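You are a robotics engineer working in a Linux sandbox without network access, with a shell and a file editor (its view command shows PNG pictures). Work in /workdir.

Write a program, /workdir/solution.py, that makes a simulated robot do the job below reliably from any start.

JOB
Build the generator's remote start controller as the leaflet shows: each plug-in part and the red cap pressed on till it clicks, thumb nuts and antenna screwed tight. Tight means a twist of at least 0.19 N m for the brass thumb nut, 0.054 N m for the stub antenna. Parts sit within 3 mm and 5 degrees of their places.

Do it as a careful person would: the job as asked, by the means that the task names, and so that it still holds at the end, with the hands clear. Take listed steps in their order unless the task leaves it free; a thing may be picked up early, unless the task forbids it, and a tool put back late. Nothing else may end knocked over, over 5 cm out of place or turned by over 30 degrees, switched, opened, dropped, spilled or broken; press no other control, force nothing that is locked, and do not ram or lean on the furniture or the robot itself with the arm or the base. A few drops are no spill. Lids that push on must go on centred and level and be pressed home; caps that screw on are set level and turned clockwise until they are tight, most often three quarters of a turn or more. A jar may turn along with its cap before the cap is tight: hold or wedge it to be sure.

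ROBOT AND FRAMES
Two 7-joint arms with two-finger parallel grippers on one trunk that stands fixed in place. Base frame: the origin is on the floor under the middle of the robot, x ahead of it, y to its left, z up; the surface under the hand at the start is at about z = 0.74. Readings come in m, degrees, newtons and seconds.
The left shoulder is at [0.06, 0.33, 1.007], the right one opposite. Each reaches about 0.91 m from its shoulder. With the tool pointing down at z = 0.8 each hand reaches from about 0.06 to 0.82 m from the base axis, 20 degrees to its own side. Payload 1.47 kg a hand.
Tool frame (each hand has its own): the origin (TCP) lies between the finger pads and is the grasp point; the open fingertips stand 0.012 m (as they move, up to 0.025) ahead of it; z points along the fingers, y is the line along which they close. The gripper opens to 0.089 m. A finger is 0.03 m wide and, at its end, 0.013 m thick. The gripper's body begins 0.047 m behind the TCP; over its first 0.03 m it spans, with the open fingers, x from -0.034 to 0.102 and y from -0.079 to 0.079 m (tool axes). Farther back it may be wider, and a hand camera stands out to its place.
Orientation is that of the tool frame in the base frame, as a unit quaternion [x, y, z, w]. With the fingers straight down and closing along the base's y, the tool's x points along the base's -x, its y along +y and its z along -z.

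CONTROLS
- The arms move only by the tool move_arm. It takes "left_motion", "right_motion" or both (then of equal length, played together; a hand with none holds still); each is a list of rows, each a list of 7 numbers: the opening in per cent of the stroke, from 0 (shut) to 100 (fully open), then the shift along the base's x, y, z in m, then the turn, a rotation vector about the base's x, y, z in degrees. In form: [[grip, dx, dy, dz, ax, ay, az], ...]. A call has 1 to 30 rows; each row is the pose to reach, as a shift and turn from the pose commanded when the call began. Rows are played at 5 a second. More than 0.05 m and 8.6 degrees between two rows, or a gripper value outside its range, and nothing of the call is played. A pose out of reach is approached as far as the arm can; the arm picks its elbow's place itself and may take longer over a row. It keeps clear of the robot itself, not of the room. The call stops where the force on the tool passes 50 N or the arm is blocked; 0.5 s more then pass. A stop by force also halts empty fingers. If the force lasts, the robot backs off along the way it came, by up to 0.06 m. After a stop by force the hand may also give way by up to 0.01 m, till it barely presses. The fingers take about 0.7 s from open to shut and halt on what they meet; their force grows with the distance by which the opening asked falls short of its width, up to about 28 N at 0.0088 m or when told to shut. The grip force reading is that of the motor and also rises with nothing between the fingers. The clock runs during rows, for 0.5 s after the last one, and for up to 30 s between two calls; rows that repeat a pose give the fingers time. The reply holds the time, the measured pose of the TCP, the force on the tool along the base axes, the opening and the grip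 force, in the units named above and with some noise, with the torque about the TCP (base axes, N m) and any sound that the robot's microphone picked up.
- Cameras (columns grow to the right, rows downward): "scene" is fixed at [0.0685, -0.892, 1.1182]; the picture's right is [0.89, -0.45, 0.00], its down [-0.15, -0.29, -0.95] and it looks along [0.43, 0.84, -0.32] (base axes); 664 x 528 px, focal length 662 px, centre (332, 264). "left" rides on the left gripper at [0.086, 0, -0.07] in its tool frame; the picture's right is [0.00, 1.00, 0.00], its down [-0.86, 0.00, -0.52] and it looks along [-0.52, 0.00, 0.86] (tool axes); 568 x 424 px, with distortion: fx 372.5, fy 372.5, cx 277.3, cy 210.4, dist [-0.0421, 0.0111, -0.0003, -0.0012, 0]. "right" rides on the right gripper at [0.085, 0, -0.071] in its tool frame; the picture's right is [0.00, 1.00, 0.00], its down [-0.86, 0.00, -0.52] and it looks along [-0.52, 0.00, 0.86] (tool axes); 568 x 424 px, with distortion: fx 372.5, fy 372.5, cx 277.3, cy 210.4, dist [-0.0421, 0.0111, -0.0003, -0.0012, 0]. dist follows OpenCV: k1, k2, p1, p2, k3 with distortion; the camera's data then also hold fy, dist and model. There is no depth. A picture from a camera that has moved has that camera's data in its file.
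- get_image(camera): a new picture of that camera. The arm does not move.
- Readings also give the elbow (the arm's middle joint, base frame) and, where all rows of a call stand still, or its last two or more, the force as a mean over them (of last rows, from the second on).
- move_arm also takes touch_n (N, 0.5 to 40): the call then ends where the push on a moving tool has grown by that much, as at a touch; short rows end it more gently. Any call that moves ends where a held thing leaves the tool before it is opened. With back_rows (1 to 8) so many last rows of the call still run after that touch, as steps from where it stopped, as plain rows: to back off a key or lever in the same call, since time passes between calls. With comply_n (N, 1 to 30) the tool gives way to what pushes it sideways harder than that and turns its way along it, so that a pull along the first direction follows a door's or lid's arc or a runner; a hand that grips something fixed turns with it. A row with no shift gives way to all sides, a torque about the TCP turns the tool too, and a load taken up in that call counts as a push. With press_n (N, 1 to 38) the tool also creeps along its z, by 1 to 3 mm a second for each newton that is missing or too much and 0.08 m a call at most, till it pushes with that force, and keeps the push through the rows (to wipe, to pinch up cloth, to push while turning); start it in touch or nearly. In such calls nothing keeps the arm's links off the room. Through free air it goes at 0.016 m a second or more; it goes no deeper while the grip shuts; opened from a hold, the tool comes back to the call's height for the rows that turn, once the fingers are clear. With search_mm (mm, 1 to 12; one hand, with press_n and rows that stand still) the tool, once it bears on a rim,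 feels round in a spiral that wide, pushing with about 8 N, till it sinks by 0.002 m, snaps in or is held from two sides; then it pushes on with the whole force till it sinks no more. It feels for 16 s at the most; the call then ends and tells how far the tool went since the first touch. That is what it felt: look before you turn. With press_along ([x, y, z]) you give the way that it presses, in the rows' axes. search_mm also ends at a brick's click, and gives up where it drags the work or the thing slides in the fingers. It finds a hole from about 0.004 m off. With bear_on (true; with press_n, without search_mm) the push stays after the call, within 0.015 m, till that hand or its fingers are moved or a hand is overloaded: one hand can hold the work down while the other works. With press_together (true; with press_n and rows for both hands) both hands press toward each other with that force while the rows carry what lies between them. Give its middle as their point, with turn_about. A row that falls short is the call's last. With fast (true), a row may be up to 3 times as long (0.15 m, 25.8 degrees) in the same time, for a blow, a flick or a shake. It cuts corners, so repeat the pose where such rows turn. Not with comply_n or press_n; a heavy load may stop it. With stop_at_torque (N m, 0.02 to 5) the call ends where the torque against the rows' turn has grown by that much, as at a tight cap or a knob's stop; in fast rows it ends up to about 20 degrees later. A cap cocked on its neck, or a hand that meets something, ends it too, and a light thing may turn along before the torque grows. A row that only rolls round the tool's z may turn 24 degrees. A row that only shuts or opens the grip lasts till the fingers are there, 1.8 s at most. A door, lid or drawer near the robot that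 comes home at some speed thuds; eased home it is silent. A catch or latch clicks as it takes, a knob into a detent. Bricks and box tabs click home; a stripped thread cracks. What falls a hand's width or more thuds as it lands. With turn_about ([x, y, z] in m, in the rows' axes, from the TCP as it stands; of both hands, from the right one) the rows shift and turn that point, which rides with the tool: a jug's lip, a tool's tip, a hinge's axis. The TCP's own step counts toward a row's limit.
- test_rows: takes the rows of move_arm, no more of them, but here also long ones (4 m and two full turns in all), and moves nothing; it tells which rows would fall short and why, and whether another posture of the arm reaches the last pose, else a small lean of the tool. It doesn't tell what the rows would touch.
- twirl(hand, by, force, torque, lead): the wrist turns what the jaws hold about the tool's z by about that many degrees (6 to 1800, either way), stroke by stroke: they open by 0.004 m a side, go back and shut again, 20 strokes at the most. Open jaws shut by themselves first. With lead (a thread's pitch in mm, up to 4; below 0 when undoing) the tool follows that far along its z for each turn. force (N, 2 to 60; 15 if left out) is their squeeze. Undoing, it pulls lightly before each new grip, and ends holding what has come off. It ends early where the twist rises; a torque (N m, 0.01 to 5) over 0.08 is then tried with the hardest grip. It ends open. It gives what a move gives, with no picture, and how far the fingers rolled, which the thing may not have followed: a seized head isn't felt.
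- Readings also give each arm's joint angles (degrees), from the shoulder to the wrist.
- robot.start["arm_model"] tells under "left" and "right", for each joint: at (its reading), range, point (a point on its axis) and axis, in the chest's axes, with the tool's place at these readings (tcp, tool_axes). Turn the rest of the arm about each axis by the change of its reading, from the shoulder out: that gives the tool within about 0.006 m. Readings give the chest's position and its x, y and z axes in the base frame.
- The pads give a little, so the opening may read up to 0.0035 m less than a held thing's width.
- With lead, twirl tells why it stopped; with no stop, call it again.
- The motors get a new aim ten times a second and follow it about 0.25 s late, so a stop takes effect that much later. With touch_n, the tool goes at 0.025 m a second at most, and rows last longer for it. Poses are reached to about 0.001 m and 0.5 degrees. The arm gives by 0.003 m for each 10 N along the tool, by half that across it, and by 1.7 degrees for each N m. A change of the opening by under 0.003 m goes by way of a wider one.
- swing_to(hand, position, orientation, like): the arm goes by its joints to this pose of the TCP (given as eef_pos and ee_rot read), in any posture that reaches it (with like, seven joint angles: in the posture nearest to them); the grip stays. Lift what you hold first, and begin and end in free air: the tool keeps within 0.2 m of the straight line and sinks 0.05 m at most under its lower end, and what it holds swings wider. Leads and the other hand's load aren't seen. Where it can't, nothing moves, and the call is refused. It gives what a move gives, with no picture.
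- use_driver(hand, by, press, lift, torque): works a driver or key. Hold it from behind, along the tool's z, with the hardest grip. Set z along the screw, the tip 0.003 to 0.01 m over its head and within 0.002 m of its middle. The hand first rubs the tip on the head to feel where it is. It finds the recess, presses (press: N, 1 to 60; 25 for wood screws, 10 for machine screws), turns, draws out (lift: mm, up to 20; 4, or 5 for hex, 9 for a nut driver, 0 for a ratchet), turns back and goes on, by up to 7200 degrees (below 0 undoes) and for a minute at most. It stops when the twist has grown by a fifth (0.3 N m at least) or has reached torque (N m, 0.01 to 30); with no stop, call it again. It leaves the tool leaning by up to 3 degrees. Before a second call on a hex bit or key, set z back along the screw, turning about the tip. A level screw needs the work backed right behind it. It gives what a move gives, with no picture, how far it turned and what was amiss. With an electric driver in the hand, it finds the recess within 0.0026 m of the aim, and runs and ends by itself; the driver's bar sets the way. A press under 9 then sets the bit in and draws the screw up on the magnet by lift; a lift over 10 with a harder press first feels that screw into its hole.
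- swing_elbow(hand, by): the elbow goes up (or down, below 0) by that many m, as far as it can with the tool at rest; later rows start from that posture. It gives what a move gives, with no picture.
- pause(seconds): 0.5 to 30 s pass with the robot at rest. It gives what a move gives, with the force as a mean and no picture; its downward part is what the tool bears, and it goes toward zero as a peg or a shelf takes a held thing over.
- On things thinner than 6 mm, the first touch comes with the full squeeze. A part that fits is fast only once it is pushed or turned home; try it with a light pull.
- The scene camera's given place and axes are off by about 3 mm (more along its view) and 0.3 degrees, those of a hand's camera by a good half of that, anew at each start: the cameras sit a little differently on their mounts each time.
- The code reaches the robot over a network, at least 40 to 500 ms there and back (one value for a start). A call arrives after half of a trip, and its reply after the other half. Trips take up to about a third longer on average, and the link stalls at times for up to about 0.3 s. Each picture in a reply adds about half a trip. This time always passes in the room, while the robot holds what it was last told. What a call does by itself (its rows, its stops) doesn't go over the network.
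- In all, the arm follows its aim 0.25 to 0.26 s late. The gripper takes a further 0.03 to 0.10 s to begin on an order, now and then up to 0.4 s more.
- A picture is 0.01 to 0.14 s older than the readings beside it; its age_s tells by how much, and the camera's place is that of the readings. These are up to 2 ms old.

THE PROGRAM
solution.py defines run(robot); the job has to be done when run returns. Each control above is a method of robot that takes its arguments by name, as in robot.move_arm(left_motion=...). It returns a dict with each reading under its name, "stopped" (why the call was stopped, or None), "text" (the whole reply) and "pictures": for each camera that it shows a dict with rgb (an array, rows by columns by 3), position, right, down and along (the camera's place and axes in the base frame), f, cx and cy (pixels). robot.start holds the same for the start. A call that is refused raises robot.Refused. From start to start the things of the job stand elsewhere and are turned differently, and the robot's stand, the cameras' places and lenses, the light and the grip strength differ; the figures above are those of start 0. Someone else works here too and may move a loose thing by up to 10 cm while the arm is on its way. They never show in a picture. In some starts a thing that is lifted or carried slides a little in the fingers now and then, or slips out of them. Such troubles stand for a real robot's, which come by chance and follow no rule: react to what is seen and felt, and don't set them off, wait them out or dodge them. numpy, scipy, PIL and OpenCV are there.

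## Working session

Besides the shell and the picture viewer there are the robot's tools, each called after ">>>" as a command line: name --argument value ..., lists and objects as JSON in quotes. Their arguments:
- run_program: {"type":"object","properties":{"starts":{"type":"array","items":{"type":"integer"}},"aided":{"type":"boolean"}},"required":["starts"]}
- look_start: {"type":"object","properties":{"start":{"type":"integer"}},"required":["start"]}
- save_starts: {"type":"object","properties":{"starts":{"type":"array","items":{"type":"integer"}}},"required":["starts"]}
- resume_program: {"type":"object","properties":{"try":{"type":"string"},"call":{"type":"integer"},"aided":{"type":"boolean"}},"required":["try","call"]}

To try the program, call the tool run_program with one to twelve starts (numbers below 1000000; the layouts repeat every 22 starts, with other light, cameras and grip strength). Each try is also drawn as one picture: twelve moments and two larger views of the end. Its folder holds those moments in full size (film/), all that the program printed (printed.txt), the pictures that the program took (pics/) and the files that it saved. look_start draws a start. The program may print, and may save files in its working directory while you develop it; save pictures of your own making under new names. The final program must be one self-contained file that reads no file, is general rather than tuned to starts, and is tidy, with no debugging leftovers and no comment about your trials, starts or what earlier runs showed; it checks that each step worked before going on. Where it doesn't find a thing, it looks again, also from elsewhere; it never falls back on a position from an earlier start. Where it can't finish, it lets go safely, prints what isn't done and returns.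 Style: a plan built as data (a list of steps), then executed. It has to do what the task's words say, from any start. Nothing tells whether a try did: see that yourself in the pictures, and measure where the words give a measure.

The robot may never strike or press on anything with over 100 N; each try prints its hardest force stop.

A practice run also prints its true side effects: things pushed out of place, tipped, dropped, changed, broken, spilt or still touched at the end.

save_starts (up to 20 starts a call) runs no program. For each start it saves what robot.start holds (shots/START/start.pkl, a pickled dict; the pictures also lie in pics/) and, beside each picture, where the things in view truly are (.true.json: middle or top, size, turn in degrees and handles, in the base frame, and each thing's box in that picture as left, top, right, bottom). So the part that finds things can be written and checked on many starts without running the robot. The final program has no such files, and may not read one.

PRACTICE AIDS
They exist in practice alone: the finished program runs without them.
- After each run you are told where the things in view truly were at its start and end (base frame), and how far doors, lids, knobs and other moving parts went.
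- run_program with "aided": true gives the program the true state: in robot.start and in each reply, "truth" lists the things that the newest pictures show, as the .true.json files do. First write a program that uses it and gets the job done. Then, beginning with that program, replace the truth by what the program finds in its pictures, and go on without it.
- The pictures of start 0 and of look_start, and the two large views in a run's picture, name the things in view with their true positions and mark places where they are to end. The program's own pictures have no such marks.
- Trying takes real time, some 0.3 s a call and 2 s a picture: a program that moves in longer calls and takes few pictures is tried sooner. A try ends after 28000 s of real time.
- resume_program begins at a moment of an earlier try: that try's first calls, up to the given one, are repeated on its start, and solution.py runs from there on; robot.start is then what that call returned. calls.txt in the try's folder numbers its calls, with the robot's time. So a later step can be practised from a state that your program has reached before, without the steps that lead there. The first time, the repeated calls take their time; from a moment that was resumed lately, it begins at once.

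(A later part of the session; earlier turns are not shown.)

```bash
cd /workdir; cat src/d_view.py src/g_kin.py src/h_arm.py
```

```text
# ---------------------------------------------------------------- pictures

class Camera:
    """A hand camera: the correction to its stated place, and its colour cast."""

    def __init__(self):
        self.fix = np.eye(4)
        self.balance = np.ones(3)
        self.materials = self.room = None


class View:
    """A picture, with the gripper that stands in it."""

    def __init__(self, picture, camera, gripper=None):
        self.rgb, self.camera = np.ascontiguousarray(picture['rgb']), camera
        axes = np.array([picture['right'], picture['down'], picture['along']], float).T
        self.stated = pose(Rotation.from_matrix(axes).as_matrix(), picture['position'])
        self.f = np.array([picture['f'], picture.get('fy', picture['f'])], np.float32)
        self.centre = np.array([picture['cx'], picture['cy']], np.float32)
        self.dist = [float(d) for d in picture.get('dist', [0] * 5)]
        self.size = np.array(self.rgb.shape[1::-1])
        self.gripper = gripper or Hull([])

    @property
    def place(self):
        return self.stated @ self.camera.fix

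    @property
    def eye(self):
        return self.place[:3, 3]

    def bins(self):
        return colour_bins(cv2.GaussianBlur(self.rgb.astype(np.float32), (3, 3), 0.6))

    def open(self):
        """The pixels that show the room rather than the gripper."""
        covered = np.zeros(self.rgb.shape[:2], np.uint8)
        for solid, T in self.gripper.placed:
            self.paint(covered, apply(T, solid.corners))
        return np.pad(cv2.dilate(covered, np.ones((13, 13), np.uint8))[1:-1, 1:-1] == 0, 1)

    def paint(self, mask, corners):
        """Fills the outline of a convex solid in a mask."""
        local = apply(inv(self.place), corners)
        if local[:, 2].min() > 0.01:
            cv2.fillConvexPoly(mask, cv2.convexHull(np.round(self.pixels(local)).astype(np.int32)), 1)

    def pixels(self, local):
        """Pixels of points given in the camera's frame."""
        z = np.maximum(local[..., 2], 1e-3)
        x, y = local[..., 0] / z, local[..., 1] / z
        k1, k2, p1, p2, k3 = self.dist
        r = np.minimum(x * x + y * y, 1.5)
        radial = 1 + r * (k1 + r * (k2 + r * k3)) + 2 * (p1 * y + p2 * x)
        return np.stack([x * radial + p2 * r, y * radial + p1 * r], -1) * self.f + self.centre

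    def project(self, points):
        return self.pixels(apply(inv(self.place), points))

    def inside(self, uv, border=3):
        return np.all((uv >= border) & (uv < self.size - border), -1)

    def shows(self, points, others=None, border=3):
        """Whether each point is in the picture and hidden by neither the gripper nor the other things."""
        local = apply(inv(self.place), points)
        keep = self.inside(self.pixels(local), border) & (local[:, 2] > 0.03)
        keep[keep] = ~self.gripper.hides(points[keep], self.eye)
        if others:
            keep[keep] = ~others.hides(points[keep], self.eye, margin=-0.4 * MM)
        return keep


def sample(image, uv, border=0):
    """An image's values at pixels (rows x columns x 2)."""
    return cv2.remap(image, uv.astype(np.float32), None, cv2.INTER_LINEAR, borderValue=border)


def edge_matches(shape, T, view, reach, others=None):
    """Pairs the shape's visible edge points with the picture's edges within `reach` pixels."""
    place = view.place
    seen = shape.edges_seen(apply(inv(T), view.eye))
    seen = seen[view.shows(apply(T, shape.edges.points[seen]), others, reach + 3)]
    if len(seen) < 3:
        return None
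    to_camera = inv(place) @ T
    local = apply(to_camera, shape.edges.points[seen])
    uv = view.pixels(local)
    along = view.pixels(local + shape.edges.spans[seen] @ to_camera[:3, :3].T) - uv
    length = np.linalg.norm(along, axis=1)
    along = unit(along)
    across = along[:, ::-1] * (1, -1)
    lighter = view.pixels(local + MM * shape.edges.lighter_side[seen] @ to_camera[:3, :3].T) - uv
    lighter = np.sign(np.sum(lighter * across, 1))[:, None]
    steps = np.arange(-2 * reach - 2, 2 * reach + 3) / 2
    lines = uv[:, None] + steps[:, None] * across[:, None]
    side = (along * np.minimum(length / 3, 1.5)[:, None])[:, None]
    colours = sum(sample(view.rgb, lines + k * side).astype(np.float32) for k in (-1, 0, 1)) / 3
    change = colours[:, 2:] - colours[:, :-2]
    slope = np.where(lighter == 0, np.linalg.norm(change, axis=2), np.maximum(lighter * change.sum(2), 0) / 1.7)
    slope = cv2.GaussianBlur(slope, (3, 1), 0.7)
    left, mid, right = slope[:, :-2], slope[:, 1:-1], slope[:, 2:]
    merit = mid ** np.where(lighter == 0, 0.5, 1) * np.exp(-0.5 * (steps[2:-2] / (0.7 * reach)) ** 2)
    merit *= (mid >= left) & (mid > right)
    best = np.arange(len(uv)), merit.argmax(1)
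    curve = np.minimum(left[best] - 2 * mid[best] + right[best], -1e-6)
    miss = steps[2:-2][best[1]] + 0.25 * np.clip((left[best] - right[best]) / curve, -1, 1)
    strength = np.where(merit[best] > 0, mid[best] ** 2 / (mid[best] ** 2 + 10.0 ** 2), 0)
    pull = np.c_[across, -np.sum(across * local[:, :2], 1) / local[:, 2]] * (view.f[0] / local[:, 2:])
    weight = strength * np.minimum(length, 4) / (1 + (miss / (0.3 * reach)) ** 2) ** 2
    return SimpleNamespace(points=apply(place, local), local=local, pull=pull, miss=miss, strength=strength,
                           length=length, weight=weight, dark=lighter[:, 0] != 0)


def pose_columns(match, view, origin):
    """How a shift and a turn about `origin` move the matched points across their edges."""
    pull = match.pull @ view.place[:3, :3].T
    return np.hstack([pull, np.cross(match.points - origin, pull)])


FREE = np.array([10 * MM] * 3 + [0.5] * 3)
NEAR = np.array([1 * MM] * 3 + [0.05] * 3)
LEVEL = np.array([10 * MM, 10 * MM, 1e-6, 1e-6, 1e-6, 0.5])
RESTING = np.array([2 * MM, 2 * MM, 0.2 * MM, 1e-3, 1e-3, 0.1])


def fit_edges(shape, T, views, reaches=(4, 3, 2, 2), others=None, sigma=FREE, anchor=None, axes=np.eye(3)):
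    """The pose at which the shape's edges lie on those of the pictures.

    `sigma` (three shifts and three turns, along `axes`) holds it near `anchor`, or else near its first pose."""
    centre = shift(*shape.middle)
    anchor = (T if anchor is None else anchor) @ centre
    frame = np.kron(np.eye(2), axes)
    stiffness = frame @ np.diag(1 / np.asarray(sigma) ** 2) @ frame.T
    for reach in reaches:
        H, g = stiffness, stiffness @ step_between(T @ centre, anchor)
        for view in views:
            match = edge_matches(shape, T, view, reach, others)
            if match:
                J = pose_columns(match, view, apply(T, shape.middle))
                H, g = H + J.T @ (J * match.weight[:, None]), g + J.T @ (match.weight * match.miss)
        T = nudge(T @ centre, np.linalg.solve(H, g)) @ inv(centre)
    return T


def edge_support(shape, T, views, others=None):
    """The length of the shape's edges, in mm, that the pictures confirm, and that they should show."""
    found = total = 0.0
    for view in views:
        match = edge_matches(shape, T, view, 2, others)
        if match:
            lengths = match.length * match.local[:, 2] / view.f[0] / MM
            found += np.sum(lengths * match.strength * np.exp(-0.5 * (match.miss / 0.8) ** 2))
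            total += lengths.sum()
    return found, total


def calibrate(shape, T, views, reaches=(10, 9, 8, 7, 6, 5, 4, 3, 3, 2, 2, 2)):
    """Fits the cameras' corrections together with the pose of a level thing, which it returns."""
    cameras = list(dict.fromkeys(view.camera for view in views))
    first = T
    for reach in reaches:
        stiffness = 1 / np.r_[0.02, 0.02, 1e-6, 1e-6, 1e-6, 0.2, ([0.0015] * 3 + [0.002] * 3) * len(cameras)] ** 2
        H = np.diag(stiffness)
        g = stiffness * np.concatenate([step_between(T, first)] + [step_between(c.fix, np.eye(4)) for c in cameras])
        for view in views:
            match = edge_matches(shape, T, view, reach)
            if match:
                slots = np.r_[0:6, 6 * cameras.index(view.camera) + np.arange(6, 12)]
                J = np.hstack([pose_columns(match, view, T[:3, 3]), -match.pull, -np.cross(match.local, match.pull)])
                weight = match.weight * np.where(match.dark, 1, 0.05 if reach > 3 else 0.5)
                H[np.ix_(slots, slots)] += J.T @ (J * weight[:, None])
                g[slots] += J.T @ (weight * match.miss)
        steps = np.linalg.solve(H, g).reshape(-1, 6)
        T = nudge(T, steps[0])
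        for camera, step in zip(cameras, steps[1:]):
            camera.fix = camera.fix @ nudge(np.eye(4), step)
    return T
# ---------------------------------------------------------------- arm kinematics

class Kinematics:
    """One arm's forward and inverse kinematics, for many poses at once (joints in degrees)."""

    def __init__(self, model, chest):
        self.zero = np.array(model['at'], float)
        self.limits = np.array(model['range'], float)
        self.points = apply(chest, np.array(model['point'], float))
        self.axes = unit(np.array(model['axis'], float)) @ chest[:3, :3].T
        tool_axes = Rotation.from_matrix(np.array(model['tool_axes'], float).T).as_matrix()
        self.tool = chest @ pose(tool_axes, model['tcp'])
        self.shoulder = self.points[0]
        self.cross = np.array([np.cross(np.eye(3), a) for a in self.axes])

    def forward(self, joints):
        """Tool poses, and the points and directions of the joints' axes."""
        angles = np.radians(joints - self.zero)
        T = np.tile(np.eye(4), (len(joints), 1, 1))
        points, axes = np.empty((2, len(joints), 7, 3))
        for i, K in enumerate(self.cross):
            points[:, i] = apply(T, self.points[i])
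            axes[:, i] = T[:, :3, :3] @ self.axes[i]
            a = angles[:, i, None, None]
            link = np.tile(np.eye(4), (len(joints), 1, 1))
            link[:, :3, :3] += np.sin(a) * K + (1 - np.cos(a)) * (K @ K)
            link[:, :3, 3] = self.points[i] - link[:, :3, :3] @ self.points[i]
            T = T @ link
        return T @ self.tool, points, axes

    def seeds(self, targets):
        """Elbow-up postures that point the arm at the targets."""
        wrist = targets[:, :3, 3] - 0.25 * targets[:, :3, 2] - self.shoulder
        joints = np.tile([0.0, 30, 0, 100, 0, 50, 0], (len(targets), 1))
        joints[:, 0] = np.degrees(np.arctan2(wrist[:, 1], wrist[:, 0])) * np.sign(self.axes[0, 2])
        T, _, axes = self.forward(joints)
        sine = np.einsum('ni,ni->n', np.cross(T[:, :3, 1], targets[:, :3, 1]), axes[:, 6])
        cosine = np.einsum('ni,ni->n', T[:, :3, 1], targets[:, :3, 1])
        joints[:, 6] = np.degrees(np.arctan2(sine, cosine))
        return joints

    def inverse(self, targets, start=None, rounds=40):
        """Postures for a stack of tool poses, and whether each pose is reached."""
        joints = self.seeds(targets) if start is None else np.array(np.broadcast_to(start, (len(targets), 7)), float)
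        low, high = self.limits[:, 0] + 6, self.limits[:, 1] - 6
        low[3] = 36
        weight = np.array([1, 1, 0.5, 1, 1, 1, 1.0])
        for k in range(rounds):
            T, points, axes = self.forward(joints)
            spin = Rotation.from_matrix(targets[:, :3, :3] @ T[:, :3, :3].transpose(0, 2, 1)).as_rotvec()
            error = np.hstack([targets[:, :3, 3] - T[:, :3, 3], 0.25 * spin])
            J = np.concatenate([np.cross(axes, T[:, None, :3, 3] - points), 0.25 * axes], 2).transpose(0, 2, 1) * weight
            pull = np.zeros_like(joints)
            if start is None and k < rounds - 10:
                pull[:, 2] = 0.5 * np.radians(35 - joints[:, 2])
            error_left = error - np.einsum('nij,nj->ni', J, pull)
            gram = J @ J.transpose(0, 2, 1) + 2e-4 * np.eye(6)
            step = (pull + np.einsum('nji,nj->ni', J, np.linalg.solve(gram, error_left[..., None])[..., 0])) * weight
            step *= np.minimum(1, 0.4 / np.maximum(np.abs(step).max(1, keepdims=True), 1e-9))
            joints += np.degrees(step)
            joints[:, :6] = np.clip(joints[:, :6], low[:6], high[:6])
        if start is None:
            joints[:, 6] = (joints[:, 6] + 180) % 360 - 180
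        return joints, (np.linalg.norm(error, axis=1) < 1e-3) & (np.abs(joints[:, 6]) < high[6])


# ---------------------------------------------------------------- an arm

STROKE = 88.9 * MM


class Trouble(Exception):
    """Something did not go as planned."""


class Refusal(Trouble):
    """The robot would not carry out a call."""


class Arm:
    """One arm with its gripper and camera."""

    def __init__(self, robot, name):
        start = robot.start
        self.robot, self.name, self.side = robot, name, 1 if name == 'left' else -1
        self.kinematics = Kinematics(start['arm_model'][name], pose(np.array(start['chest axes']).T, start['chest position']))
        self.camera = Camera()
        self.read(start)
        self.first_view = self.view(start)
        self.mount = inv(self.tool) @ self.first_view.stated
        self.opening = self.gap
        self.load, self.hold = None, None
        self.clicked = False

    def read(self, reply):
        def value(key):
            return np.array(reply[f'{self.name}_{key}'], float)
        self.tool = pose(Rotation.from_quat(value('ee_rot')).as_matrix(), value('eef_pos'))
        self.joints, self.gap = value('joint angles'), float(value('finger_gap'))
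        self.force, self.torque = value('contact_force'), value('torque')
        self.stopped, self.text = reply['stopped'], reply['text']

    def call(self, control, **arguments):
        try:
            reply = getattr(self.robot, control)(**arguments)
        except self.robot.Refused as refusal:
            raise Refusal(f'{control} was refused: {refusal}') from None
        self.clicked |= bool(re.search('heard:.*(snap|click)', reply['text']))
        if control != 'get_image':
            self.read(reply)
        return reply

    def play(self, steps, openings=None, **options):
        """Plays steps (shifts and turns from where the tool stands) as the rows of one call."""
        steps = np.asarray(steps, float)
        grips = np.clip(100 * np.broadcast_to(self.opening if openings is None else openings, len(steps)) / STROKE, 0, 100)
        rows = np.c_[grips, steps[:, :3], np.degrees(steps[:, 3:])].tolist()
        self.call('move_arm', **{f'{self.name}_motion': rows}, **{key: value for key, value in options.items() if value})

    def move(self, target, speed=0.2, rest=0, **options):
        """Moves the tool straight to a pose, and stays there for `rest` rows."""
        while True:
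            step = step_between(self.tool, target)
            count = max(1, math.ceil(np.linalg.norm(step[:3]) / (0.2 * speed)), math.ceil(math.degrees(np.linalg.norm(step[3:])) / 8))
            shares = np.minimum(np.arange(1, count + rest + 1) / count, 1)
            self.play(shares[:30, None] * step, **options)
            if len(shares) <= 30 or self.stopped:
                return

    def settle(self, target, speed=0.1, **options):
        """Moves to a pose, and corrects what the arm misses it by."""
        for _ in range(3):
            self.move(target, speed, **options)
            if self.stopped or np.linalg.norm(self.force) > 6 or distance(self.tool, target) < 0.7 * MM and angle_between(self.tool, target) < 0.4:
                return

    def press(self, force, **options):
        """Pushes the tool straight down with a force."""
        self.play(np.zeros((2 if options else 8, 6)), press_n=force, press_along=[0, 0, -1], **options)

    def move_by(self, offset, **options):
        self.move(shift(*offset) @ self.tool, **options)

    def set_opening(self, opening):
        self.opening = opening
        self.play(np.zeros((1, 6)))

    def swing(self, target, joints):
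        self.call('swing_to', hand=self.name, position=target[:3, 3].tolist(),
                  orientation=Rotation.from_matrix(target[:3, :3]).as_quat().tolist(), like=joints.tolist())

    def view(self, reply):
        gripper = fingers_shape(round(self.gap / MM)).solids + knuckles(self.gap / MM)
        return View(reply['pictures'][self.name], self.camera, Hull([(solid, self.tool) for solid in gripper]))

    def picture(self):
        reply = self.call('get_image', camera=self.name)
        self.tool = View(reply['pictures'][self.name], self.camera).stated @ inv(self.mount)
        return self.view(reply)

    def looking(self, point, reach, elevation, azimuth):
        """The tool's pose at which the camera looks at a point from `reach` away."""
        along = heading(azimuth) * math.cos(math.radians(elevation)) - Z * math.sin(math.radians(elevation))
        right = heading(azimuth + 90)
        return pose(np.array([right, np.cross(along, right), along]).T, point - reach * along) @ inv(self.mount)

    def spine(self, joints):
        """Points around the forearm and the wrist in each posture."""
        _, points, _ = self.kinematics.forward(joints)
        shares = np.linspace(0, 1, 9)[:, None]
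        spine = np.concatenate([points[:, None, a] * (1 - shares) + points[:, None, b] * shares for a, b in ((3, 4), (4, 6))], 1)
        return (spine[:, :, None] + 0.05 * np.array([X, -X, Y, -Y, -Z])).reshape(len(joints), -1, 3)

    def room(self, terrain, joints):
        """The clearance of the arm, the gripper and its load in each posture."""
        tools = self.kinematics.forward(joints)[0]
        parts = [self.spine(joints), apply(tools, gripper_outline(round(self.gap / MM)))]
        if self.load:
            parts.append(apply(tools @ self.hold, self.load.shape.outside[::3]))
        return terrain.room(np.concatenate(parts, 1))

    def ease(self, terrain, tools):
        """How well the arm reaches each pose and the space above it (0 at best; minus infinity: not at all)."""
        joints, reached = self.kinematics.inverse(tools)
        above, lifted = self.kinematics.inverse(shift(z=0.06) @ tools, joints, rounds=10)
        low, high = self.kinematics.limits.T
        margin = np.min([np.minimum(q - low, high - q)[:, 1:].min(1) for q in (joints, above)], 0)
        clear = terrain.room(self.spine(joints)) > 8 * MM
        return np.where(reached & lifted & clear, np.minimum(margin - 25, 0) / 25, -np.inf)
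```

```bash
cd /workdir; cat src/i_search.py
```

```text
# ---------------------------------------------------------------- colours

# material: its lit colour, how much its brightness varies, how often it is shaded, how much white shine it shows
MATERIALS = {
    'table': ((112, 88, 69), 0.12, 0.15, 17), 'wood': ((174, 152, 123), 0.12, 0.15, 14), 'slot': ((78, 66, 51), 0.3, 0.1, 8),
    'grey': ((132, 134, 143), 0.12, 0.4, 16), 'metal': ((131, 132, 136), 0.26, 0.45, 35), 'cream': ((160, 150, 136), 0.3, 0.9, 45),
    'black': ((20, 18, 17), 0.4, 1.0, 30), 'hole': ((45, 42, 40), 0.3, 0.5, 21), 'paper': ((165, 160, 150), 0.15, 0.4, 14),
    'pcb': ((38, 89, 58), 0.12, 0.9, 34), 'brass': ((112, 81, 21), 0.3, 0.25, 20), 'yellow': ((180, 148, 18), 0.16, 0.4, 45),
    'green': ((50, 138, 72), 0.13, 0.7, 35), 'red': ((190, 40, 34), 0.12, 0.85, 40), 'blue': ((45, 85, 167), 0.13, 0.7, 35),
    'orange': ((167, 73, 16), 0.17, 0.85, 33),
}
MATERIAL_INDEX = {name: i for i, name in enumerate([*MATERIALS, 'any'])}
LEVELS = 48
CELL = 4 * MM
GRID = np.stack(np.meshgrid(np.arange(0.1, 1.2, CELL), np.arange(-0.8, 0.8, CELL), [0], indexing='ij'), -1)[:, :, 0]


def colour_bins(rgb):
    levels = (np.sqrt(np.clip(rgb, 0, 255) / 256) * LEVELS).astype(np.int32)
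    return levels @ np.array([LEVELS ** 2, LEVELS, 1], np.int32)


def colour_density(bins, blur):
    counts = np.bincount(bins.ravel(), minlength=LEVELS ** 3).reshape([LEVELS] * 3)
    return ndimage.gaussian_filter((counts / bins.size).astype(np.float32), blur).ravel()


def material_colours(colour, spread, shade, shine, count):
    """Colours that a material shows: lit or shaded, with some white shine, and blurred into the table at its edges."""
    rng = np.random.default_rng(0)
    light = np.exp(spread * rng.normal(size=(count, 1)) + 0.04 * rng.normal(size=(count, 3)))
    light *= np.where(rng.random((count, 1)) < shade, rng.uniform(0.25, 1, (count, 1)), 1)
    rgb = light * colour + shine * rng.exponential(size=(count, 1))
    table = np.multiply(MATERIALS['table'][0], rng.uniform(0.4, 1.1, (count, 1)))
    return rgb + np.maximum(rng.uniform(-2.5, 0.4, (count, 1)), 0) * (table - rgb) + rng.normal(0, 1.5, (count, 3))


def material_densities(balance):
    """How likely each colour is on each material, for a camera with the given colour gains."""
    tables = [colour_density(colour_bins(material_colours(*look, 150000) * balance), 0.6) for look in MATERIALS.values()]
    return np.log(np.array(tables + [0 * tables[0]], np.float32) + 1e-7)


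def learn_colours(camera, views):
    """Sets what a camera expects of each material and of the room at large."""
    bins = np.concatenate([view.bins[::2, ::2][view.open[::2, ::2]] for view in views])
    camera.materials = material_densities(camera.balance)
    camera.room = np.logaddexp(camera.materials[MATERIAL_INDEX['table']] - 0.5, np.log(colour_density(bins, 3) + 3e-6)).astype(np.float32)


def balance_colours(camera, thing, views):
    """Takes a camera's colour gains from the grey and wooden tops of a thing."""
    skin, gains = thing.shape.skin, []
    for view, material in itertools.product(views, ('grey', 'wood')):
        points = apply(thing.T, skin.points[(skin.materials == material) & (unit(skin.areas)[:, 2] > 0.9)])
        rgb = sample(view.rgb, view.project(points[view.shows(points)])[None])[0].astype(float)
        gains.append(np.log(np.where(rgb.max(1, keepdims=True) < 252, rgb + 0.5, np.nan) / MATERIALS[material][0]))
    gains = np.vstack(gains)
    brightness = np.nan_to_num(gains.mean(1), nan=1)
    camera.balance = np.exp(np.median(brightness) + np.nanmedian(gains - brightness[:, None], 0))


class Evidence:
    """Tells how much better a thing at some pose would explain a picture's colours than the known things do."""

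    def __init__(self, view, known=()):
        self.view, self.to_camera = view, inv(view.place)
        self.explained = view.camera.room[view.bins]
        covered = {}
        for thing in known:
            for solid in thing.shape.solids:
                if solid.material in MATERIALS:
                    view.paint(covered.setdefault(solid.material, np.zeros_like(view.bins, np.uint8)), apply(thing.T, solid.corners))
        for material, mask in covered.items():
            mask = cv2.dilate(mask, np.ones((5, 5), np.uint8)) > 0
            self.explained[mask] = np.maximum(self.explained[mask], view.camera.materials[MATERIAL_INDEX[material], view.bins[mask]])

    def odds(self, local, materials):
        """The log odds for materials at points in the camera's frame, and whether the picture shows them."""
        uv = self.view.pixels(local) + 0.5
        u, v = (np.clip(uv[..., k], 0, size - 1).astype(np.int32) for k, size in enumerate(self.view.size))
        pixel = v * self.view.size[0] + u
        odds = self.view.camera.materials[materials, self.view.bins.ravel()[pixel]] - self.explained.ravel()[pixel]
        shown = self.view.open.ravel()[pixel] & (materials != MATERIAL_INDEX['any'])
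        return np.clip(odds, -2.5, 5), shown

    def score(self, shape, poses, others=None):
        """For each pose: the log odds summed over the area that shows (mm2), and that area."""
        looks = shape.looks
        to_camera = (self.to_camera @ poses).astype(np.float32)
        sight = -np.einsum('nji,nj->ni', to_camera[:, :3, :3], apply(to_camera, shape.middle))
        odds, shown = self.odds(apply(to_camera, looks.points), looks.materials)
        areas = looks.areas[np.argmax(sight @ SIGHTS.T, 1)] * shown
        if others:
            areas *= ~others.hides(apply(poses, looks.points).reshape(-1, 3), self.view.eye, -MM).reshape(areas.shape)
        return np.stack([np.sum(areas * odds, 1), areas.sum(1)])


def total_score(evidence, shape, poses, others=None):
    return sum(e.score(shape, poses, others) for e in evidence)


def sightings(evidence, material, heights, searched, size, count):
    """The places, at some heights over the GRID's `searched` cells, that show the most of a material in patches of a size."""
    points = GRID + np.asarray(heights)[..., None] * Z
    total, seen, merit = 0, 0, np.zeros(searched.shape, np.float32)
    for e in evidence:
        odds, shown = e.odds(apply(e.to_camera, points[searched]).astype(np.float32), MATERIAL_INDEX[material])
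        total, seen = total + np.maximum(odds, 0) * shown, seen + shown
    merit[searched] = total / (seen + 0.7)
    merit = cv2.GaussianBlur(merit, None, size / CELL / 3)
    peaks = np.flatnonzero((merit == ndimage.maximum_filter(merit, 2 * round(size / CELL / 2) + 1)) & (merit > 0.12))
    return points.reshape(-1, 3)[peaks[np.argsort(-merit.ravel()[peaks])[:count]]]


def distinct(kind, poses, scores, count, apart):
    """The best poses that differ from each other by a share of the thing's size."""
    shape, order, kept = kind.shape, np.argsort(-scores), []
    marks = shape.middle + shape.radius * np.array([Z, -Z] if kind.round else [X, -X, Z])
    places = apply(poses[order], marks)
    alive = np.ones(len(order), bool)
    while alive.any() and len(kept) < count:
        kept.append(order[alive.argmax()])
        for twin in poses[kept[-1]] @ kind.symmetries[:1 if kind.round else None]:
            alive &= np.linalg.norm(places - apply(twin, marks), axis=2).max(1) > apart * shape.radius
    return poses[kept]


def climb(shape, poses, rate, spread, settle=lambda poses: poses, rounds=8, tries=16):
    """Improves each pose by random steps that get smaller."""
    rng = np.random.default_rng(0)
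    centre = shift(*shape.middle)
    for size in np.geomspace(1, 0.15, rounds):
        steps = rng.normal(size=(len(poses), tries, 6)) * spread * size
        steps[:, 0] = 0
        trials = settle((nudge((poses @ centre)[:, None], steps) @ inv(centre)).reshape(-1, 4, 4))
        scores = rate(trials).reshape(len(poses), tries)
        poses = trials[scores.argmax(1) + tries * np.arange(len(poses))]
    return poses, scores.max(1)


def merit_of(shape, T, evidence, others):
    """How well a pose explains the pictures, by colours and by edges."""
    odds, area = total_score(evidence, shape, T[None], others)[:, 0]
    found, total = edge_support(shape, T, [e.view for e in evidence], others)
    return SimpleNamespace(T=T, merit=odds + 8 * (found - 0.4 * total), odds=odds / (area + 100), area=area, support=found / (total + 10))


def plausible(fit):
    return fit.odds > 0.5 and fit.support > 0.18


def overhead(views, height):
    """The pictures laid flat on the GRID at a height and blended, and which cells they show."""
    total = weight = 0
    for view in views:
        uv = view.project(GRID + height * Z)
        shown = sample(view.open.astype(np.float32), uv)[..., None] / np.sum((GRID + height * Z - view.eye) ** 2, 2, keepdims=True) ** 2
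        total, weight = total + shown * sample(cv2.blur(view.rgb, (3, 3)), uv) / view.camera.balance, weight + shown
    return (total / np.maximum(weight, 1e-6)).astype(np.float32), weight[..., 0] > 0


def top_view(kind, yaw):
    """How a large thing looks at its level, in the GRID's cells, and where its origin lies in that."""
    solids = [s for s in kind.shape.solids if s.material in MATERIALS and s.corners[:, 2].min() < kind.level + 0.02]
    outlines = [apply(turn(Z, yaw), s.corners)[:, :2] / CELL for s in solids]
    low, high = np.floor(np.vstack(outlines).min(0)) - 4, np.ceil(np.vstack(outlines).max(0)) + 4
    picture = np.full((*(3 * (high - low)).astype(int), 3), MATERIALS['table'][0], np.float32)
    for solid, outline in sorted(zip(solids, outlines), key=lambda pair: pair[0].corners[:, 2].max()):
        cv2.fillConvexPoly(picture, cv2.convexHull((3 * (outline - low)[:, ::-1] + 1.5).astype(np.int32)), MATERIALS[solid.material][0])
    return cv2.resize(picture, None, fx=1 / 3, fy=1 / 3, interpolation=cv2.INTER_AREA), -low * CELL


def outline_matches(kind, views, table, searched):
    """Rough poses at which the GRID's `searched` cells look like a large thing from above."""
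    mosaic, shown = overhead(views, table + kind.level)
    mosaic[~(shown & searched)] = MATERIALS['table'][0]
    poses, scores = [], []
    for yaw in range(0, 360, 5) if kind is BOARD else range(-130, -49, 4):
        picture, origin = top_view(kind, yaw)
        picture -= picture.mean((0, 1))
        match = np.maximum(cv2.matchTemplate(mosaic, picture, cv2.TM_CCORR), 0) / np.sum(picture ** 2)
        mean, square = (cv2.blur(image, picture.shape[1::-1], anchor=(0, 0))[:len(match), :match.shape[1]] for image in (mosaic, mosaic ** 2))
        merit = match * np.minimum(match, 0.5) / np.sqrt((square - mean ** 2).sum(2) + 10) * picture.std()
        cell = np.unravel_index(merit.argmax(), merit.shape)
        poses.append(pose(rot(Z, yaw), GRID[cell] + np.r_[origin, table]))
        scores.append(merit.max())
    return distinct(kind, np.array(poses), np.array(scores), 4, 0.05)


def locate_large(kind, evidence, table, searched):
    """The level pose of a large thing that fits the pictures best, and the share of its edges that are seen there."""
    def rate(trials):
        return total_score(evidence, kind.shape, trials)[0]

    views = [e.view for e in evidence]
    if kind is COVER:
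        points = sightings(evidence, kind.key, table + kind.key_point[2], searched, 0.04, 4)
        poses = np.array([shift(*point) @ turn(Z, yaw) @ shift(*-kind.key_point) for point in points for yaw in range(0, 360, 6)])
        if not len(poses):
            return None, 0
        poses = distinct(kind, poses, rate(poses), 4, 0.3)
    else:
        poses = outline_matches(kind, views, table, searched)
    climbed = climb(kind.shape, poses, rate, np.r_[12 * MM, 12 * MM, 0, 0, 0, 0.08], rounds=10)
    poses = [*distinct(kind, *climbed, 2, 0.05), *poses]
    views = sorted(views, key=lambda view: -view.shows(apply(poses[0], kind.shape.edges.points[::10])).sum())[:4]
    for reaches, kept in (((20, 14, 8, 4) if kind is LEAFLET else (8, 6, 4), 2), ((3, 3, 2), 1)):
        poses = [fit_edges(kind.shape, T, views, reaches, sigma=LEVEL) for T in poses]
        supports = [found / (total + 100) for found, total in (edge_support(kind.shape, T, views) for T in poses)]
        poses = [poses[k] for k in np.argsort(supports)[::-1][:kept]]
    return poses[0], max(supports)


def locate_part(kind, point, evidence, terrain, others, leaning=True):
    """The best pose of a small part near a point: at rest on a level surface, or else leaning on something."""
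    shape, views = kind.shape, [e.view for e in evidence]
    feet = np.vstack([shape.corners, shape.edges.points[::8]])

    def settle(poses, floating=False):
        points, middles = apply(poses, feet), apply(poses, shape.middle)[:, None]
        sink = (terrain.height(points - 1.5 * MM * unit(points - middles)) - points[..., 2]).max(1)
        poses[:, 2, 3] += np.maximum(sink - MM, 0) if floating else sink
        return poses

    def rate(trials):
        return total_score(evidence, shape, trials)[0]

    def placed(orientations, offsets):
        return np.array([shift(*(point + offset)) @ T @ shift(*-shape.middle) for T in orientations for offset in offsets])

    yaws = [turn(Z, yaw) for yaw in range(0, 360, 20)]
    resting = [yaw @ rest for rest in kind.rests for yaw in (yaws[:1] if kind.round and abs(rest[2, 2]) > 0.99 else yaws)]
    poses = settle(placed(resting, [0 * X] + [7 * MM * heading(a) for a in range(0, 360, 72)]))
    poses, scores = climb(shape, distinct(kind, poses, rate(poses), 10, 0.5), rate, np.r_[4 * MM, 4 * MM, 0, 0, 0, 0.2], settle, 6)
    fits = [merit_of(shape, fit_edges(shape, T, views, (3, 2, 2), others, RESTING), evidence, others)
            for T in distinct(kind, poses, scores, 4, 0.25)]
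    best = max(fits, key=lambda fit: fit.merit)
    around = apply(best.T, shape.middle) + [radius * heading(a) for a in range(0, 360, 30) for radius in (0, shape.radius / 2, shape.radius)]
    if leaning and np.ptp(terrain.height(around, 5)) > 2 * MM:
        point = apply(best.T, shape.middle)
        poses = settle(placed([pose(R) for R in Rotation.random(900, 0).as_matrix()], [-4 * MM * Z]), True)
        poses = np.vstack([distinct(kind, poses, rate(poses), 12, 0.6), [fit.T for fit in fits[:2]]])
        poses, scores = climb(shape, poses, rate, np.r_[[3 * MM] * 3, [0.2] * 3], lambda T: settle(T, True), 10)
        for T in distinct(kind, poses, scores, 4, 0.25):
            fit = merit_of(shape, fit_edges(shape, T, views, (3, 3, 2, 2), others, NEAR), evidence, others)
            fit.merit -= 0.25 * fit.area
            best = max(best, fit, key=lambda fit: fit.merit)
    return best


def evidence_for(point, evidence, others, count=4):
    """The pictures that show a point best: from close by and from different sides."""
    left, chosen = [e for e in evidence if e.view.shows(point[None], others, 20)[0]], []
    while left and len(chosen) < count:
        def cost(e):
            alike = sum(max(0, unit(e.view.eye - point) @ unit(c.view.eye - point) - 0.8) for c in chosen)
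            return np.linalg.norm(e.view.eye - point) + alike
        chosen.append(left.pop(np.argmin([cost(e) for e in left])))
    return chosen


def hull_near(point, things, reach=0.07):
    """The opaque solids of the things around a point."""
    def near(solid, T):
        corners = apply(T, solid.corners)
        return np.all(corners.min(0) < point + reach) and np.all(corners.max(0) > point - (reach, reach, 0.02))
    return Hull([(solid, thing.T) for thing in things for solid in thing.shape.opaque if near(solid, thing.T)])


def find_parts(wanted, views, table, known, searched):
    """Looks in the GRID's `searched` cells for small parts of the wanted kinds; returns those it finds."""
    evidence = [Evidence(view, known) for view in views]
    terrain = Terrain(table, [thing for thing in known if thing.fitted or thing.kind.large and thing.kind is not LEAFLET])
    heights = ndimage.minimum_filter(terrain.height(GRID), 3) + 10 * MM
    guesses = []
    for key in dict.fromkeys(kind.key for kind in wanted):
        kinds = [kind for kind in wanted if kind.key == key]
        for point in sightings(evidence, key, heights, searched, 0.025, len(kinds) + 2):
            others = hull_near(point, known)
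            near = evidence_for(point, evidence, others)
            guesses += [(kind, locate_part(kind, point, near, terrain, others, False)) for kind in dict.fromkeys(kinds) if near]
    found, missing = [], list(wanted)
    for kind, fit in sorted(guesses, key=lambda guess: -guess[1].merit * guess[1].support):
        thing = Thing(kind, fit.T)
        others = found + [other for other in known if not other.kind.large]
        if kind in missing and plausible(fit) and all(np.linalg.norm(thing.centre - other.centre) > 0.014 for other in others):
            found.append(thing)
            missing.remove(kind)
    return found
```

```bash
cd /workdir; cat src/j_grips.py src/k_station.py
```

```text
# ---------------------------------------------------------------- ways to hold things

PAD_HALF, PAD_LENGTH = 15 * MM, 36 * MM
STEEPEST = 63
FIRM = 0.45
FINE = (1, 2, 3, 5)


def tool_axes(closing, lean):
    """The tool's orientation with the fingers closing along a level line, leaning about it from straight down."""
    return rot(closing, lean) @ np.array([np.cross(closing, -Z), closing, -Z]).T


def square_ways(thing, most_lean=180):
    """Pairs of the thing's pose and a tool orientation in that frame at which the pads lie flat on it."""
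    kind, T = thing.kind, thing.T
    if not kind.round:
        leans = [lean for lean in range(-180, 180, 5) if abs(lean) <= most_lean]
        return [(T, tool_axes(heading(yaw), lean)) for yaw in range(0, 360, 90) for lean in leans]
    T = T @ turn(Z, math.degrees(math.atan2(T[2, 1], T[2, 0])))
    leans = [lean for lean in range(-180, 180, 10) if abs(lean) <= most_lean]
    return [(twin, tool_axes(side * Y, lean)) for twin in T @ kind.symmetries[:12] for side in SIDES for lean in leans]


def rough_ways(thing):
    """The same for pinching it from any side, just to get it out of where it lies."""
    return [(thing.T, thing.T[:3, :3].T @ tool_axes(heading(yaw), lean)) for yaw in range(0, 360, 10) for lean in range(-45, 46, 15)]


@functools.cache
def finger_sweep(width_mm, slack_mm):
    """Points on the fingers as they close from `slack_mm` beside a thing onto it; the first eight are their tips' corners."""
    inner, outer = width_mm / 2 + 0.5, width_mm / 2 + slack_mm + 12.5
    points = [(x, y, 0) for x in (-15, 15) for y in (inner, outer)]
    points += [(x, y, 0) for x in np.linspace(-10, 10, 5) for y in (inner, (inner + outer) / 2, outer)]
    points += [(x, y, -z) for x in (-15, 15) for y in (inner, outer) for z in (4, 8, 13, 19, 26, 33)]
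    points += [(x, y, -z) for x in (-15, 15) for y in np.linspace(inner, outer, 4)[1:3] for z in (0, 8, 19)]
    return np.array([(x, side * y, z) for x, y, z in points for side in SIDES]) * MM + fingertip(width_mm * MM) * Z


def hold_on(points, tips):
    """How well a pad covers the points that it presses on, for each place of its tip."""
    x, _, z = np.moveaxis(points[::1 + len(points) // 50] - tips[:, None], 2, 0)
    inside = np.minimum(PAD_HALF - np.abs(x), np.minimum(-z, z + PAD_LENGTH))
    return np.minimum(inside.max(1) / (8 * MM), 1) + np.minimum(np.mean(inside > 0, 1), 0.7)


def grips_on(kind, ways, terrain):
    """Grips that reach down on a thing as far as the terrain lets them, or less far."""
    asides = np.array([0] if kind.large else [-6, 0, 6] if kind.round else range(-18, 19, 3)) * MM
    backs = np.array([0, 1.5, 3, 5, 7, 9, 11, 14, 18]) * MM
    rows = []
    for way, (T, R) in enumerate(ways):
        up, local = T[2, :3] @ R, kind.handle_points @ R
        low, high = local[:, 1].min(), local[:, 1].max()
        width = round((high - low) / MM)
        if -up[2] < math.cos(math.radians(STEEPEST)) or abs(up[1]) > 0.7 or width > 75:
            continue
        sides = [local[np.abs(local[:, 1] - y) < MM] for y in (low, high)]
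        middle = (sides[0].mean(0) + sides[1].mean(0)) / 2
        down, ahead = unit(-up * (1, 0, 1)), fingertip(width * MM) * Z
        tips = [middle[0], (low + high) / 2, middle[2]] + asides[:, None] * np.cross(Y, down)
        fingers = (finger_sweep(width, 1.5) + (tips - ahead)[:, None]) @ R.T
        placed = apply(T, fingers)
        drops = np.minimum((placed[..., 2] - terrain.height(placed, 1)).min(1) - 0.8 * MM,
                           (fingers[..., 2].min(1) - kind.floor) / max(T[2, 2], 0.01))
        tips = (tips[:, None] + (drops[:, None] - backs)[..., None] * down).reshape(-1, 3)
        holds = np.minimum(*(hold_on(side, tips) for side in sides))
        skew = np.linalg.norm((sides[0].mean(0) - sides[1].mean(0))[::2]) / (high - low)
        firmness = holds - skew - np.abs(tips[:, 0] - middle[0]) / (60 * MM)
        rows += [(T, pose(R, R @ (tips[k] - ahead)), width, firmness[k], way) for k in np.flatnonzero(holds > 0.3)]
    if not rows:
        return None
    return SimpleNamespace(**dict(zip(('starts', 'poses', 'widths', 'firmness', 'ways'), map(np.array, zip(*rows)))))


def rate_tools(arm, terrain, tools, widths, ways, slack_mm, tilt_cost):
    """How good each pose of the tool is, by tilt, room and reach (minus infinity: not possible)."""
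    merit = -tilt_cost * (1 - tilt_of(tools) / 180) * 2
    room = np.where(tilt_of(tools) > 180 - STEEPEST, 5 * MM, 0)
    for stage, width in itertools.product(range(3), np.unique(widths)):
        chosen = np.flatnonzero((widths == width) & (room > 0.9 * MM))
        if len(chosen) and stage < 2:
            points = finger_sweep(width, slack_mm)[:None if stage else 8]
            room[chosen] = terrain.room(apply(tools[chosen], points), 3, FINE)
        elif len(chosen):
            room[chosen] = np.minimum(room[chosen], terrain.room(apply(tools[chosen], palm_outline(width)), 1, (3, 8)) * 0.63)
    merit = np.where(room > 0.9 * MM, merit + np.sqrt(np.maximum(room, 0) / (5 * MM)), -np.inf)
    chosen = np.flatnonzero(np.isfinite(merit))
    if arm and len(chosen):
        _, first, way = np.unique(ways[chosen], return_index=True, return_inverse=True)
        merit[chosen] += arm.ease(terrain, tools[chosen[first]])[way]
    return merit


def rate_taking(arm, terrain, grips, chosen):
    """The merits of the chosen grips where the thing lies, firmness included."""
    tools = grips.starts[chosen] @ grips.poses[chosen]
    return grips.firmness[chosen] + rate_tools(arm, terrain, tools, grips.widths[chosen], grips.ways[chosen], 1.5, 0.5)


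def rate_at(arm, terrain, grips, chosen, places, tilt_cost):
    """The merits of the chosen grips with the thing at each of some places (grips x places)."""
    g, p = (index.ravel() for index in np.meshgrid(chosen, np.arange(len(places)), indexing='ij'))
    ways = grips.ways[g] * len(places) + p
    return rate_tools(arm, terrain, places[p] @ grips.poses[g], grips.widths[g], ways, 2, tilt_cost).reshape(len(chosen), len(places))


def best_of(grips, chosen, merits, count):
    """The places in `chosen` of the best grips, two of each way at the most."""
    order, taken = np.argsort(-merits)[:np.isfinite(merits).sum()], collections.Counter()
    kept = []
    for k in order:
        taken[grips.ways[chosen[k]]] += 1
        if taken[grips.ways[chosen[k]]] <= 2 and len(kept) < count:
            kept.append(k)
    return np.array(kept, int)


def planned_grip(arm, terrain, grips, k, goal, merit):
    """A grip to carry out, with the fingers as far open as the room beside the thing allows."""
    tool, width = grips.starts[k] @ grips.poses[k], grips.widths[k]
    rooms = {slack: terrain.room(apply(tool, finger_sweep(width, slack)), 20, FINE) for slack in (6, 4.5, 3, 2.2, 1.5)}
    slack = max(rooms, key=lambda slack: min(slack * MM, 1.3 * rooms[slack]))
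    return SimpleNamespace(arm=arm, start=grips.starts[k], pose=grips.poses[k], width=width * MM, slack=slack * MM,
                           goal=goal, merit=merit, firmness=grips.firmness[k])


def direct_grip(arms, terrain, thing, goals, most_lean):
    """The best grip for taking a thing from where it lies to one of the goals, or None."""
    grips, options = grips_on(thing.kind, square_ways(thing, most_lean), terrain), []
    for arm in arms if grips else ():
        taking = rate_taking(arm, terrain, grips, slice(None))
        chosen = np.argsort(-taking)[:min(np.isfinite(taking).sum(), 6000 // len(goals))]
        if len(chosen):
            merits = taking[chosen, None] + rate_at(arm, terrain, grips, chosen, goals, 1.5)
            k, goal = np.unravel_index(merits.argmax(), merits.shape)
            if np.isfinite(merits.max()):
                options.append(planned_grip(arm, terrain, grips, chosen[k], goals[goal], merits.max()))
    return max(options, key=lambda grip: grip.merit, default=None)


def laid_down(kind, T):
    """A thing in T's orientation, lying on the plane z = 0 with its middle over the origin."""
    T = pose(T[:3, :3])
    return shift(*-apply(T, kind.shape.middle)[:2], -apply(T, kind.shape.corners)[:, 2].min()) @ T


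@functools.cache
def bare_floor():
    return Terrain(0.0, [])


@functools.cache
def stages_of(kind):
    """The ways to leave a kind of part lying, each with the grips that take it from there."""
    stages = []
    for rest in kind.rests:
        T, upright = laid_down(kind, rest), tilt_of(rest) < 1
        if kind.footing(-Z) > 3 * MM if upright else 70 < tilt_of(rest) < 110:
            grips = grips_on(kind, square_ways(Thing(kind, T), 0 if upright else 60), bare_floor())
            tools = SimpleNamespace(poses=grips.starts @ grips.poses, widths=grips.widths, ways=grips.ways)
            stages.append(SimpleNamespace(T=T, upright=upright, grips=grips, tools=tools,
                                          taking=rate_taking(None, bare_floor(), grips, slice(None))))
    return stages


def ways_on(arms, terrain, stage, goals, most_lean):
    """How to go on from a stage: (arm, grips, their worth) for taking the part to a goal, or for standing it up."""
    grips, options = stage.grips, []
    leans, usable = 180 - tilt_of(grips.poses), np.isfinite(stage.taking) & (grips.firmness > FIRM)
    for arm in arms:
        chosen = np.flatnonzero(usable & (leans < most_lean + 1))
        if len(goals) and len(chosen):
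            chosen = chosen[best_of(grips, chosen, stage.taking[chosen], 24) if len(goals) > 2 else slice(None)]
            options.append((arm, chosen, grips.firmness[chosen] + rate_at(arm, terrain, grips, chosen, goals, 1.5).max(1) + 1))
        if not stage.upright:
            chosen = np.flatnonzero(usable)
            options.append((arm, chosen, grips.firmness[chosen] - 0.02 * np.abs(leans[chosen] - 40) - 1.5))
    best = [best_of(grips, chosen, worth + stage.taking[chosen] - grips.firmness[chosen], 10) for _, chosen, worth in options]
    return [(arm, chosen[k], worth[k]) for (arm, chosen, worth), k in zip(options, best) if len(k)]


def staging_grip(arms, terrain, thing, spots, goals, most_lean, rough):
    """The best grip for laying a part on one of the free spots so that it is better to take from there, or None."""
    kind, options = thing.kind, []
    grips = grips_on(kind, rough_ways(thing) if rough else square_ways(thing), terrain)
    if not grips:
        return None
    takings = {arm: rate_taking(arm, terrain, grips, slice(None)) for arm in arms}
    yaws = np.array([turn(Z, yaw) for yaw in range(0, 360, 20)])
    for stage in [SimpleNamespace(T=laid_down(kind, thing.T), upright=False)] if rough else stages_of(kind):
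        onward = [] if rough else ways_on(arms, terrain, stage, goals, most_lean)

        @functools.cache
        def prospects(spot):
            worths = [np.full(len(yaws), 3.0 if stage.upright else -2.0)]
            for next_arm, chosen, worth in onward:
                worths.append((worth[:, None] + rate_at(next_arm, terrain, stage.tools, chosen, shift(*spot) @ yaws, 0.5)).max(0))
            return np.max(worths, 0)

        for (arm, taking), twin in itertools.product(takings.items(), kind.symmetries[:1 if rough else None:12 if kind.round else 1]):
            usable = np.flatnonzero(np.isfinite(taking))
            first = usable[best_of(grips, usable, taking[usable] + rate_at(None, bare_floor(), grips, usable, stage.T[None] @ twin, 0.5)[:, 0], 10)]
            for spot, worth in spots[arm] if len(first) else ():
                places = shift(*spot) @ yaws @ stage.T @ twin
                merits = taking[first, None] + rate_at(arm, terrain, grips, first, places, 0.5)
                if np.isfinite(merits.max()):
                    merits += prospects(tuple(spot)) + worth - thing.moves * (not stage.upright)
                    k, place = np.unravel_index(merits.argmax(), merits.shape)
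                    options.append(planned_grip(arm, terrain, grips, first[k], places[place], merits.max()))
    return max(options, key=lambda grip: grip.merit, default=None)

# ---------------------------------------------------------------- getting about

class Station:
    """The robot's two arms and what it knows of the table."""
    RISES = (0, 0.03, 0.06, 0.1, 0.15, 0.21)
    SWING_ROOM = 13 * MM

    def __init__(self, robot):
        self.arms = self.left, self.right = [Arm(robot, name) for name in ('left', 'right')]
        self.table = 0.74
        self.things = []
        self.mapped = None, None

    def lying(self, *without):
        """The things that no hand holds."""
        return [thing for thing in self.things if thing not in without and all(thing is not arm.load for arm in self.arms)]

    def terrain(self, *without):
        things = self.lying(*without)
        state = [self.table] + [(thing.name, thing.T.tobytes()) for thing in things]
        if state != self.mapped[0]:
            self.mapped = state, Terrain(self.table, things)
        return self.mapped[1]

    def ladder(self, arm, T, joints):
        """The poses straight above one that the arm reaches: each with its rise and posture."""
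        poses = np.array([shift(z=rise) @ T for rise in self.RISES])
        postures, reached = arm.kinematics.inverse(poses, joints, rounds=15)
        return [rung for rung, ok in zip(zip(self.RISES, poses, postures), reached) if ok] or [(0, T, joints)]

    def route(self, arm, target, joints):
        """The lowest two poses, over the tool and over the target, between which the arm swings clear."""
        pairs = itertools.product(self.ladder(arm, arm.tool, arm.joints), self.ladder(arm, target, joints))
        for start, end in sorted(pairs, key=lambda pair: pair[0][0] + pair[1][0]):
            count = 4 + int(np.abs(end[2] - start[2]).max() / 3)
            if arm.room(self.terrain(), np.linspace(start[2], end[2], count)).min() >= self.SWING_ROOM:
                return start, end
        return None

    def approach(self, arm, target, last):
        """Brings the tool to a pose in a posture from which it can go on to the `last` pose."""
        joints = arm.kinematics.inverse(last[None])[0]
        self.travel(arm, target, arm.kinematics.inverse(target[None], joints, rounds=15)[0][0])

    def travel(self, arm, target, joints):
        """Brings the tool to a pose in free air, over whatever is in the way."""
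        self.park(self.right if arm is self.left else self.left)
        route = self.route(arm, target, joints)
        if not route:
            self.park(arm)
        self.swing(arm, target, route or self.route(arm, target, joints))

    def swing(self, arm, target, route):
        if not route:
            raise Trouble('there is no clear way')
        (rise, above, _), (drop, over, posture) = route
        if rise:
            arm.move(above)
        try:
            arm.swing(over, posture)
        except Refusal:
            self.creep(arm, posture)
        if drop and not arm.stopped:
            arm.move(target)
        if arm.stopped or distance(arm.tool, target) > 5 * MM:
            raise Trouble(f'the {arm.name} arm did not get where it was sent')

    def creep(self, arm, posture):
        """Follows the way of a swing with plain moves."""
        count = 2 + int(np.abs(posture - arm.joints).max() / 25)
        for T in arm.kinematics.forward(np.linspace(arm.joints, posture, count)[1:])[0]:
            arm.move(T)
            if arm.stopped:
                return

    def park(self, arm):
        """Takes an arm up and to its own side."""
        rest = pose(rot(Z, -20 * arm.side) @ rot(Y, 180), (0.3, 0.45 * arm.side, self.table + 0.3))
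        if distance(arm.tool, rest) > 0.02:
            self.swing(arm, rest, self.route(arm, rest, arm.kinematics.inverse(rest[None])[0][0]))

    def look_from(self, arm, poses):
        """A picture from the first of the tool's poses that is clear and within reach."""
        poses = np.array(poses)
        postures, reached = arm.kinematics.inverse(poses)
        usable = np.flatnonzero(reached & (arm.room(self.terrain(), postures) >= self.SWING_ROOM))
        if not len(usable):
            return None
        self.travel(arm, poses[usable[0]], postures[usable[0]])
        arm.play(np.zeros((1, 6)))
        return arm.picture()

    def look_at(self, arm, point, reach, elevation, azimuth):
        """A picture of a point, from as near the given direction as can be."""
        changes = itertools.product((0, -10, 10, -20, 20), (0, -15, 15, -30, 30, -50, 50), (0, 0.04, 0.08))
        changes = sorted(changes, key=lambda c: abs(c[0]) + abs(c[1]) / 2 + 300 * c[2])
        return self.look_from(arm, [arm.looking(point, reach + far, min(elevation + up, 85), azimuth + aside) for up, aside, far in changes])
```

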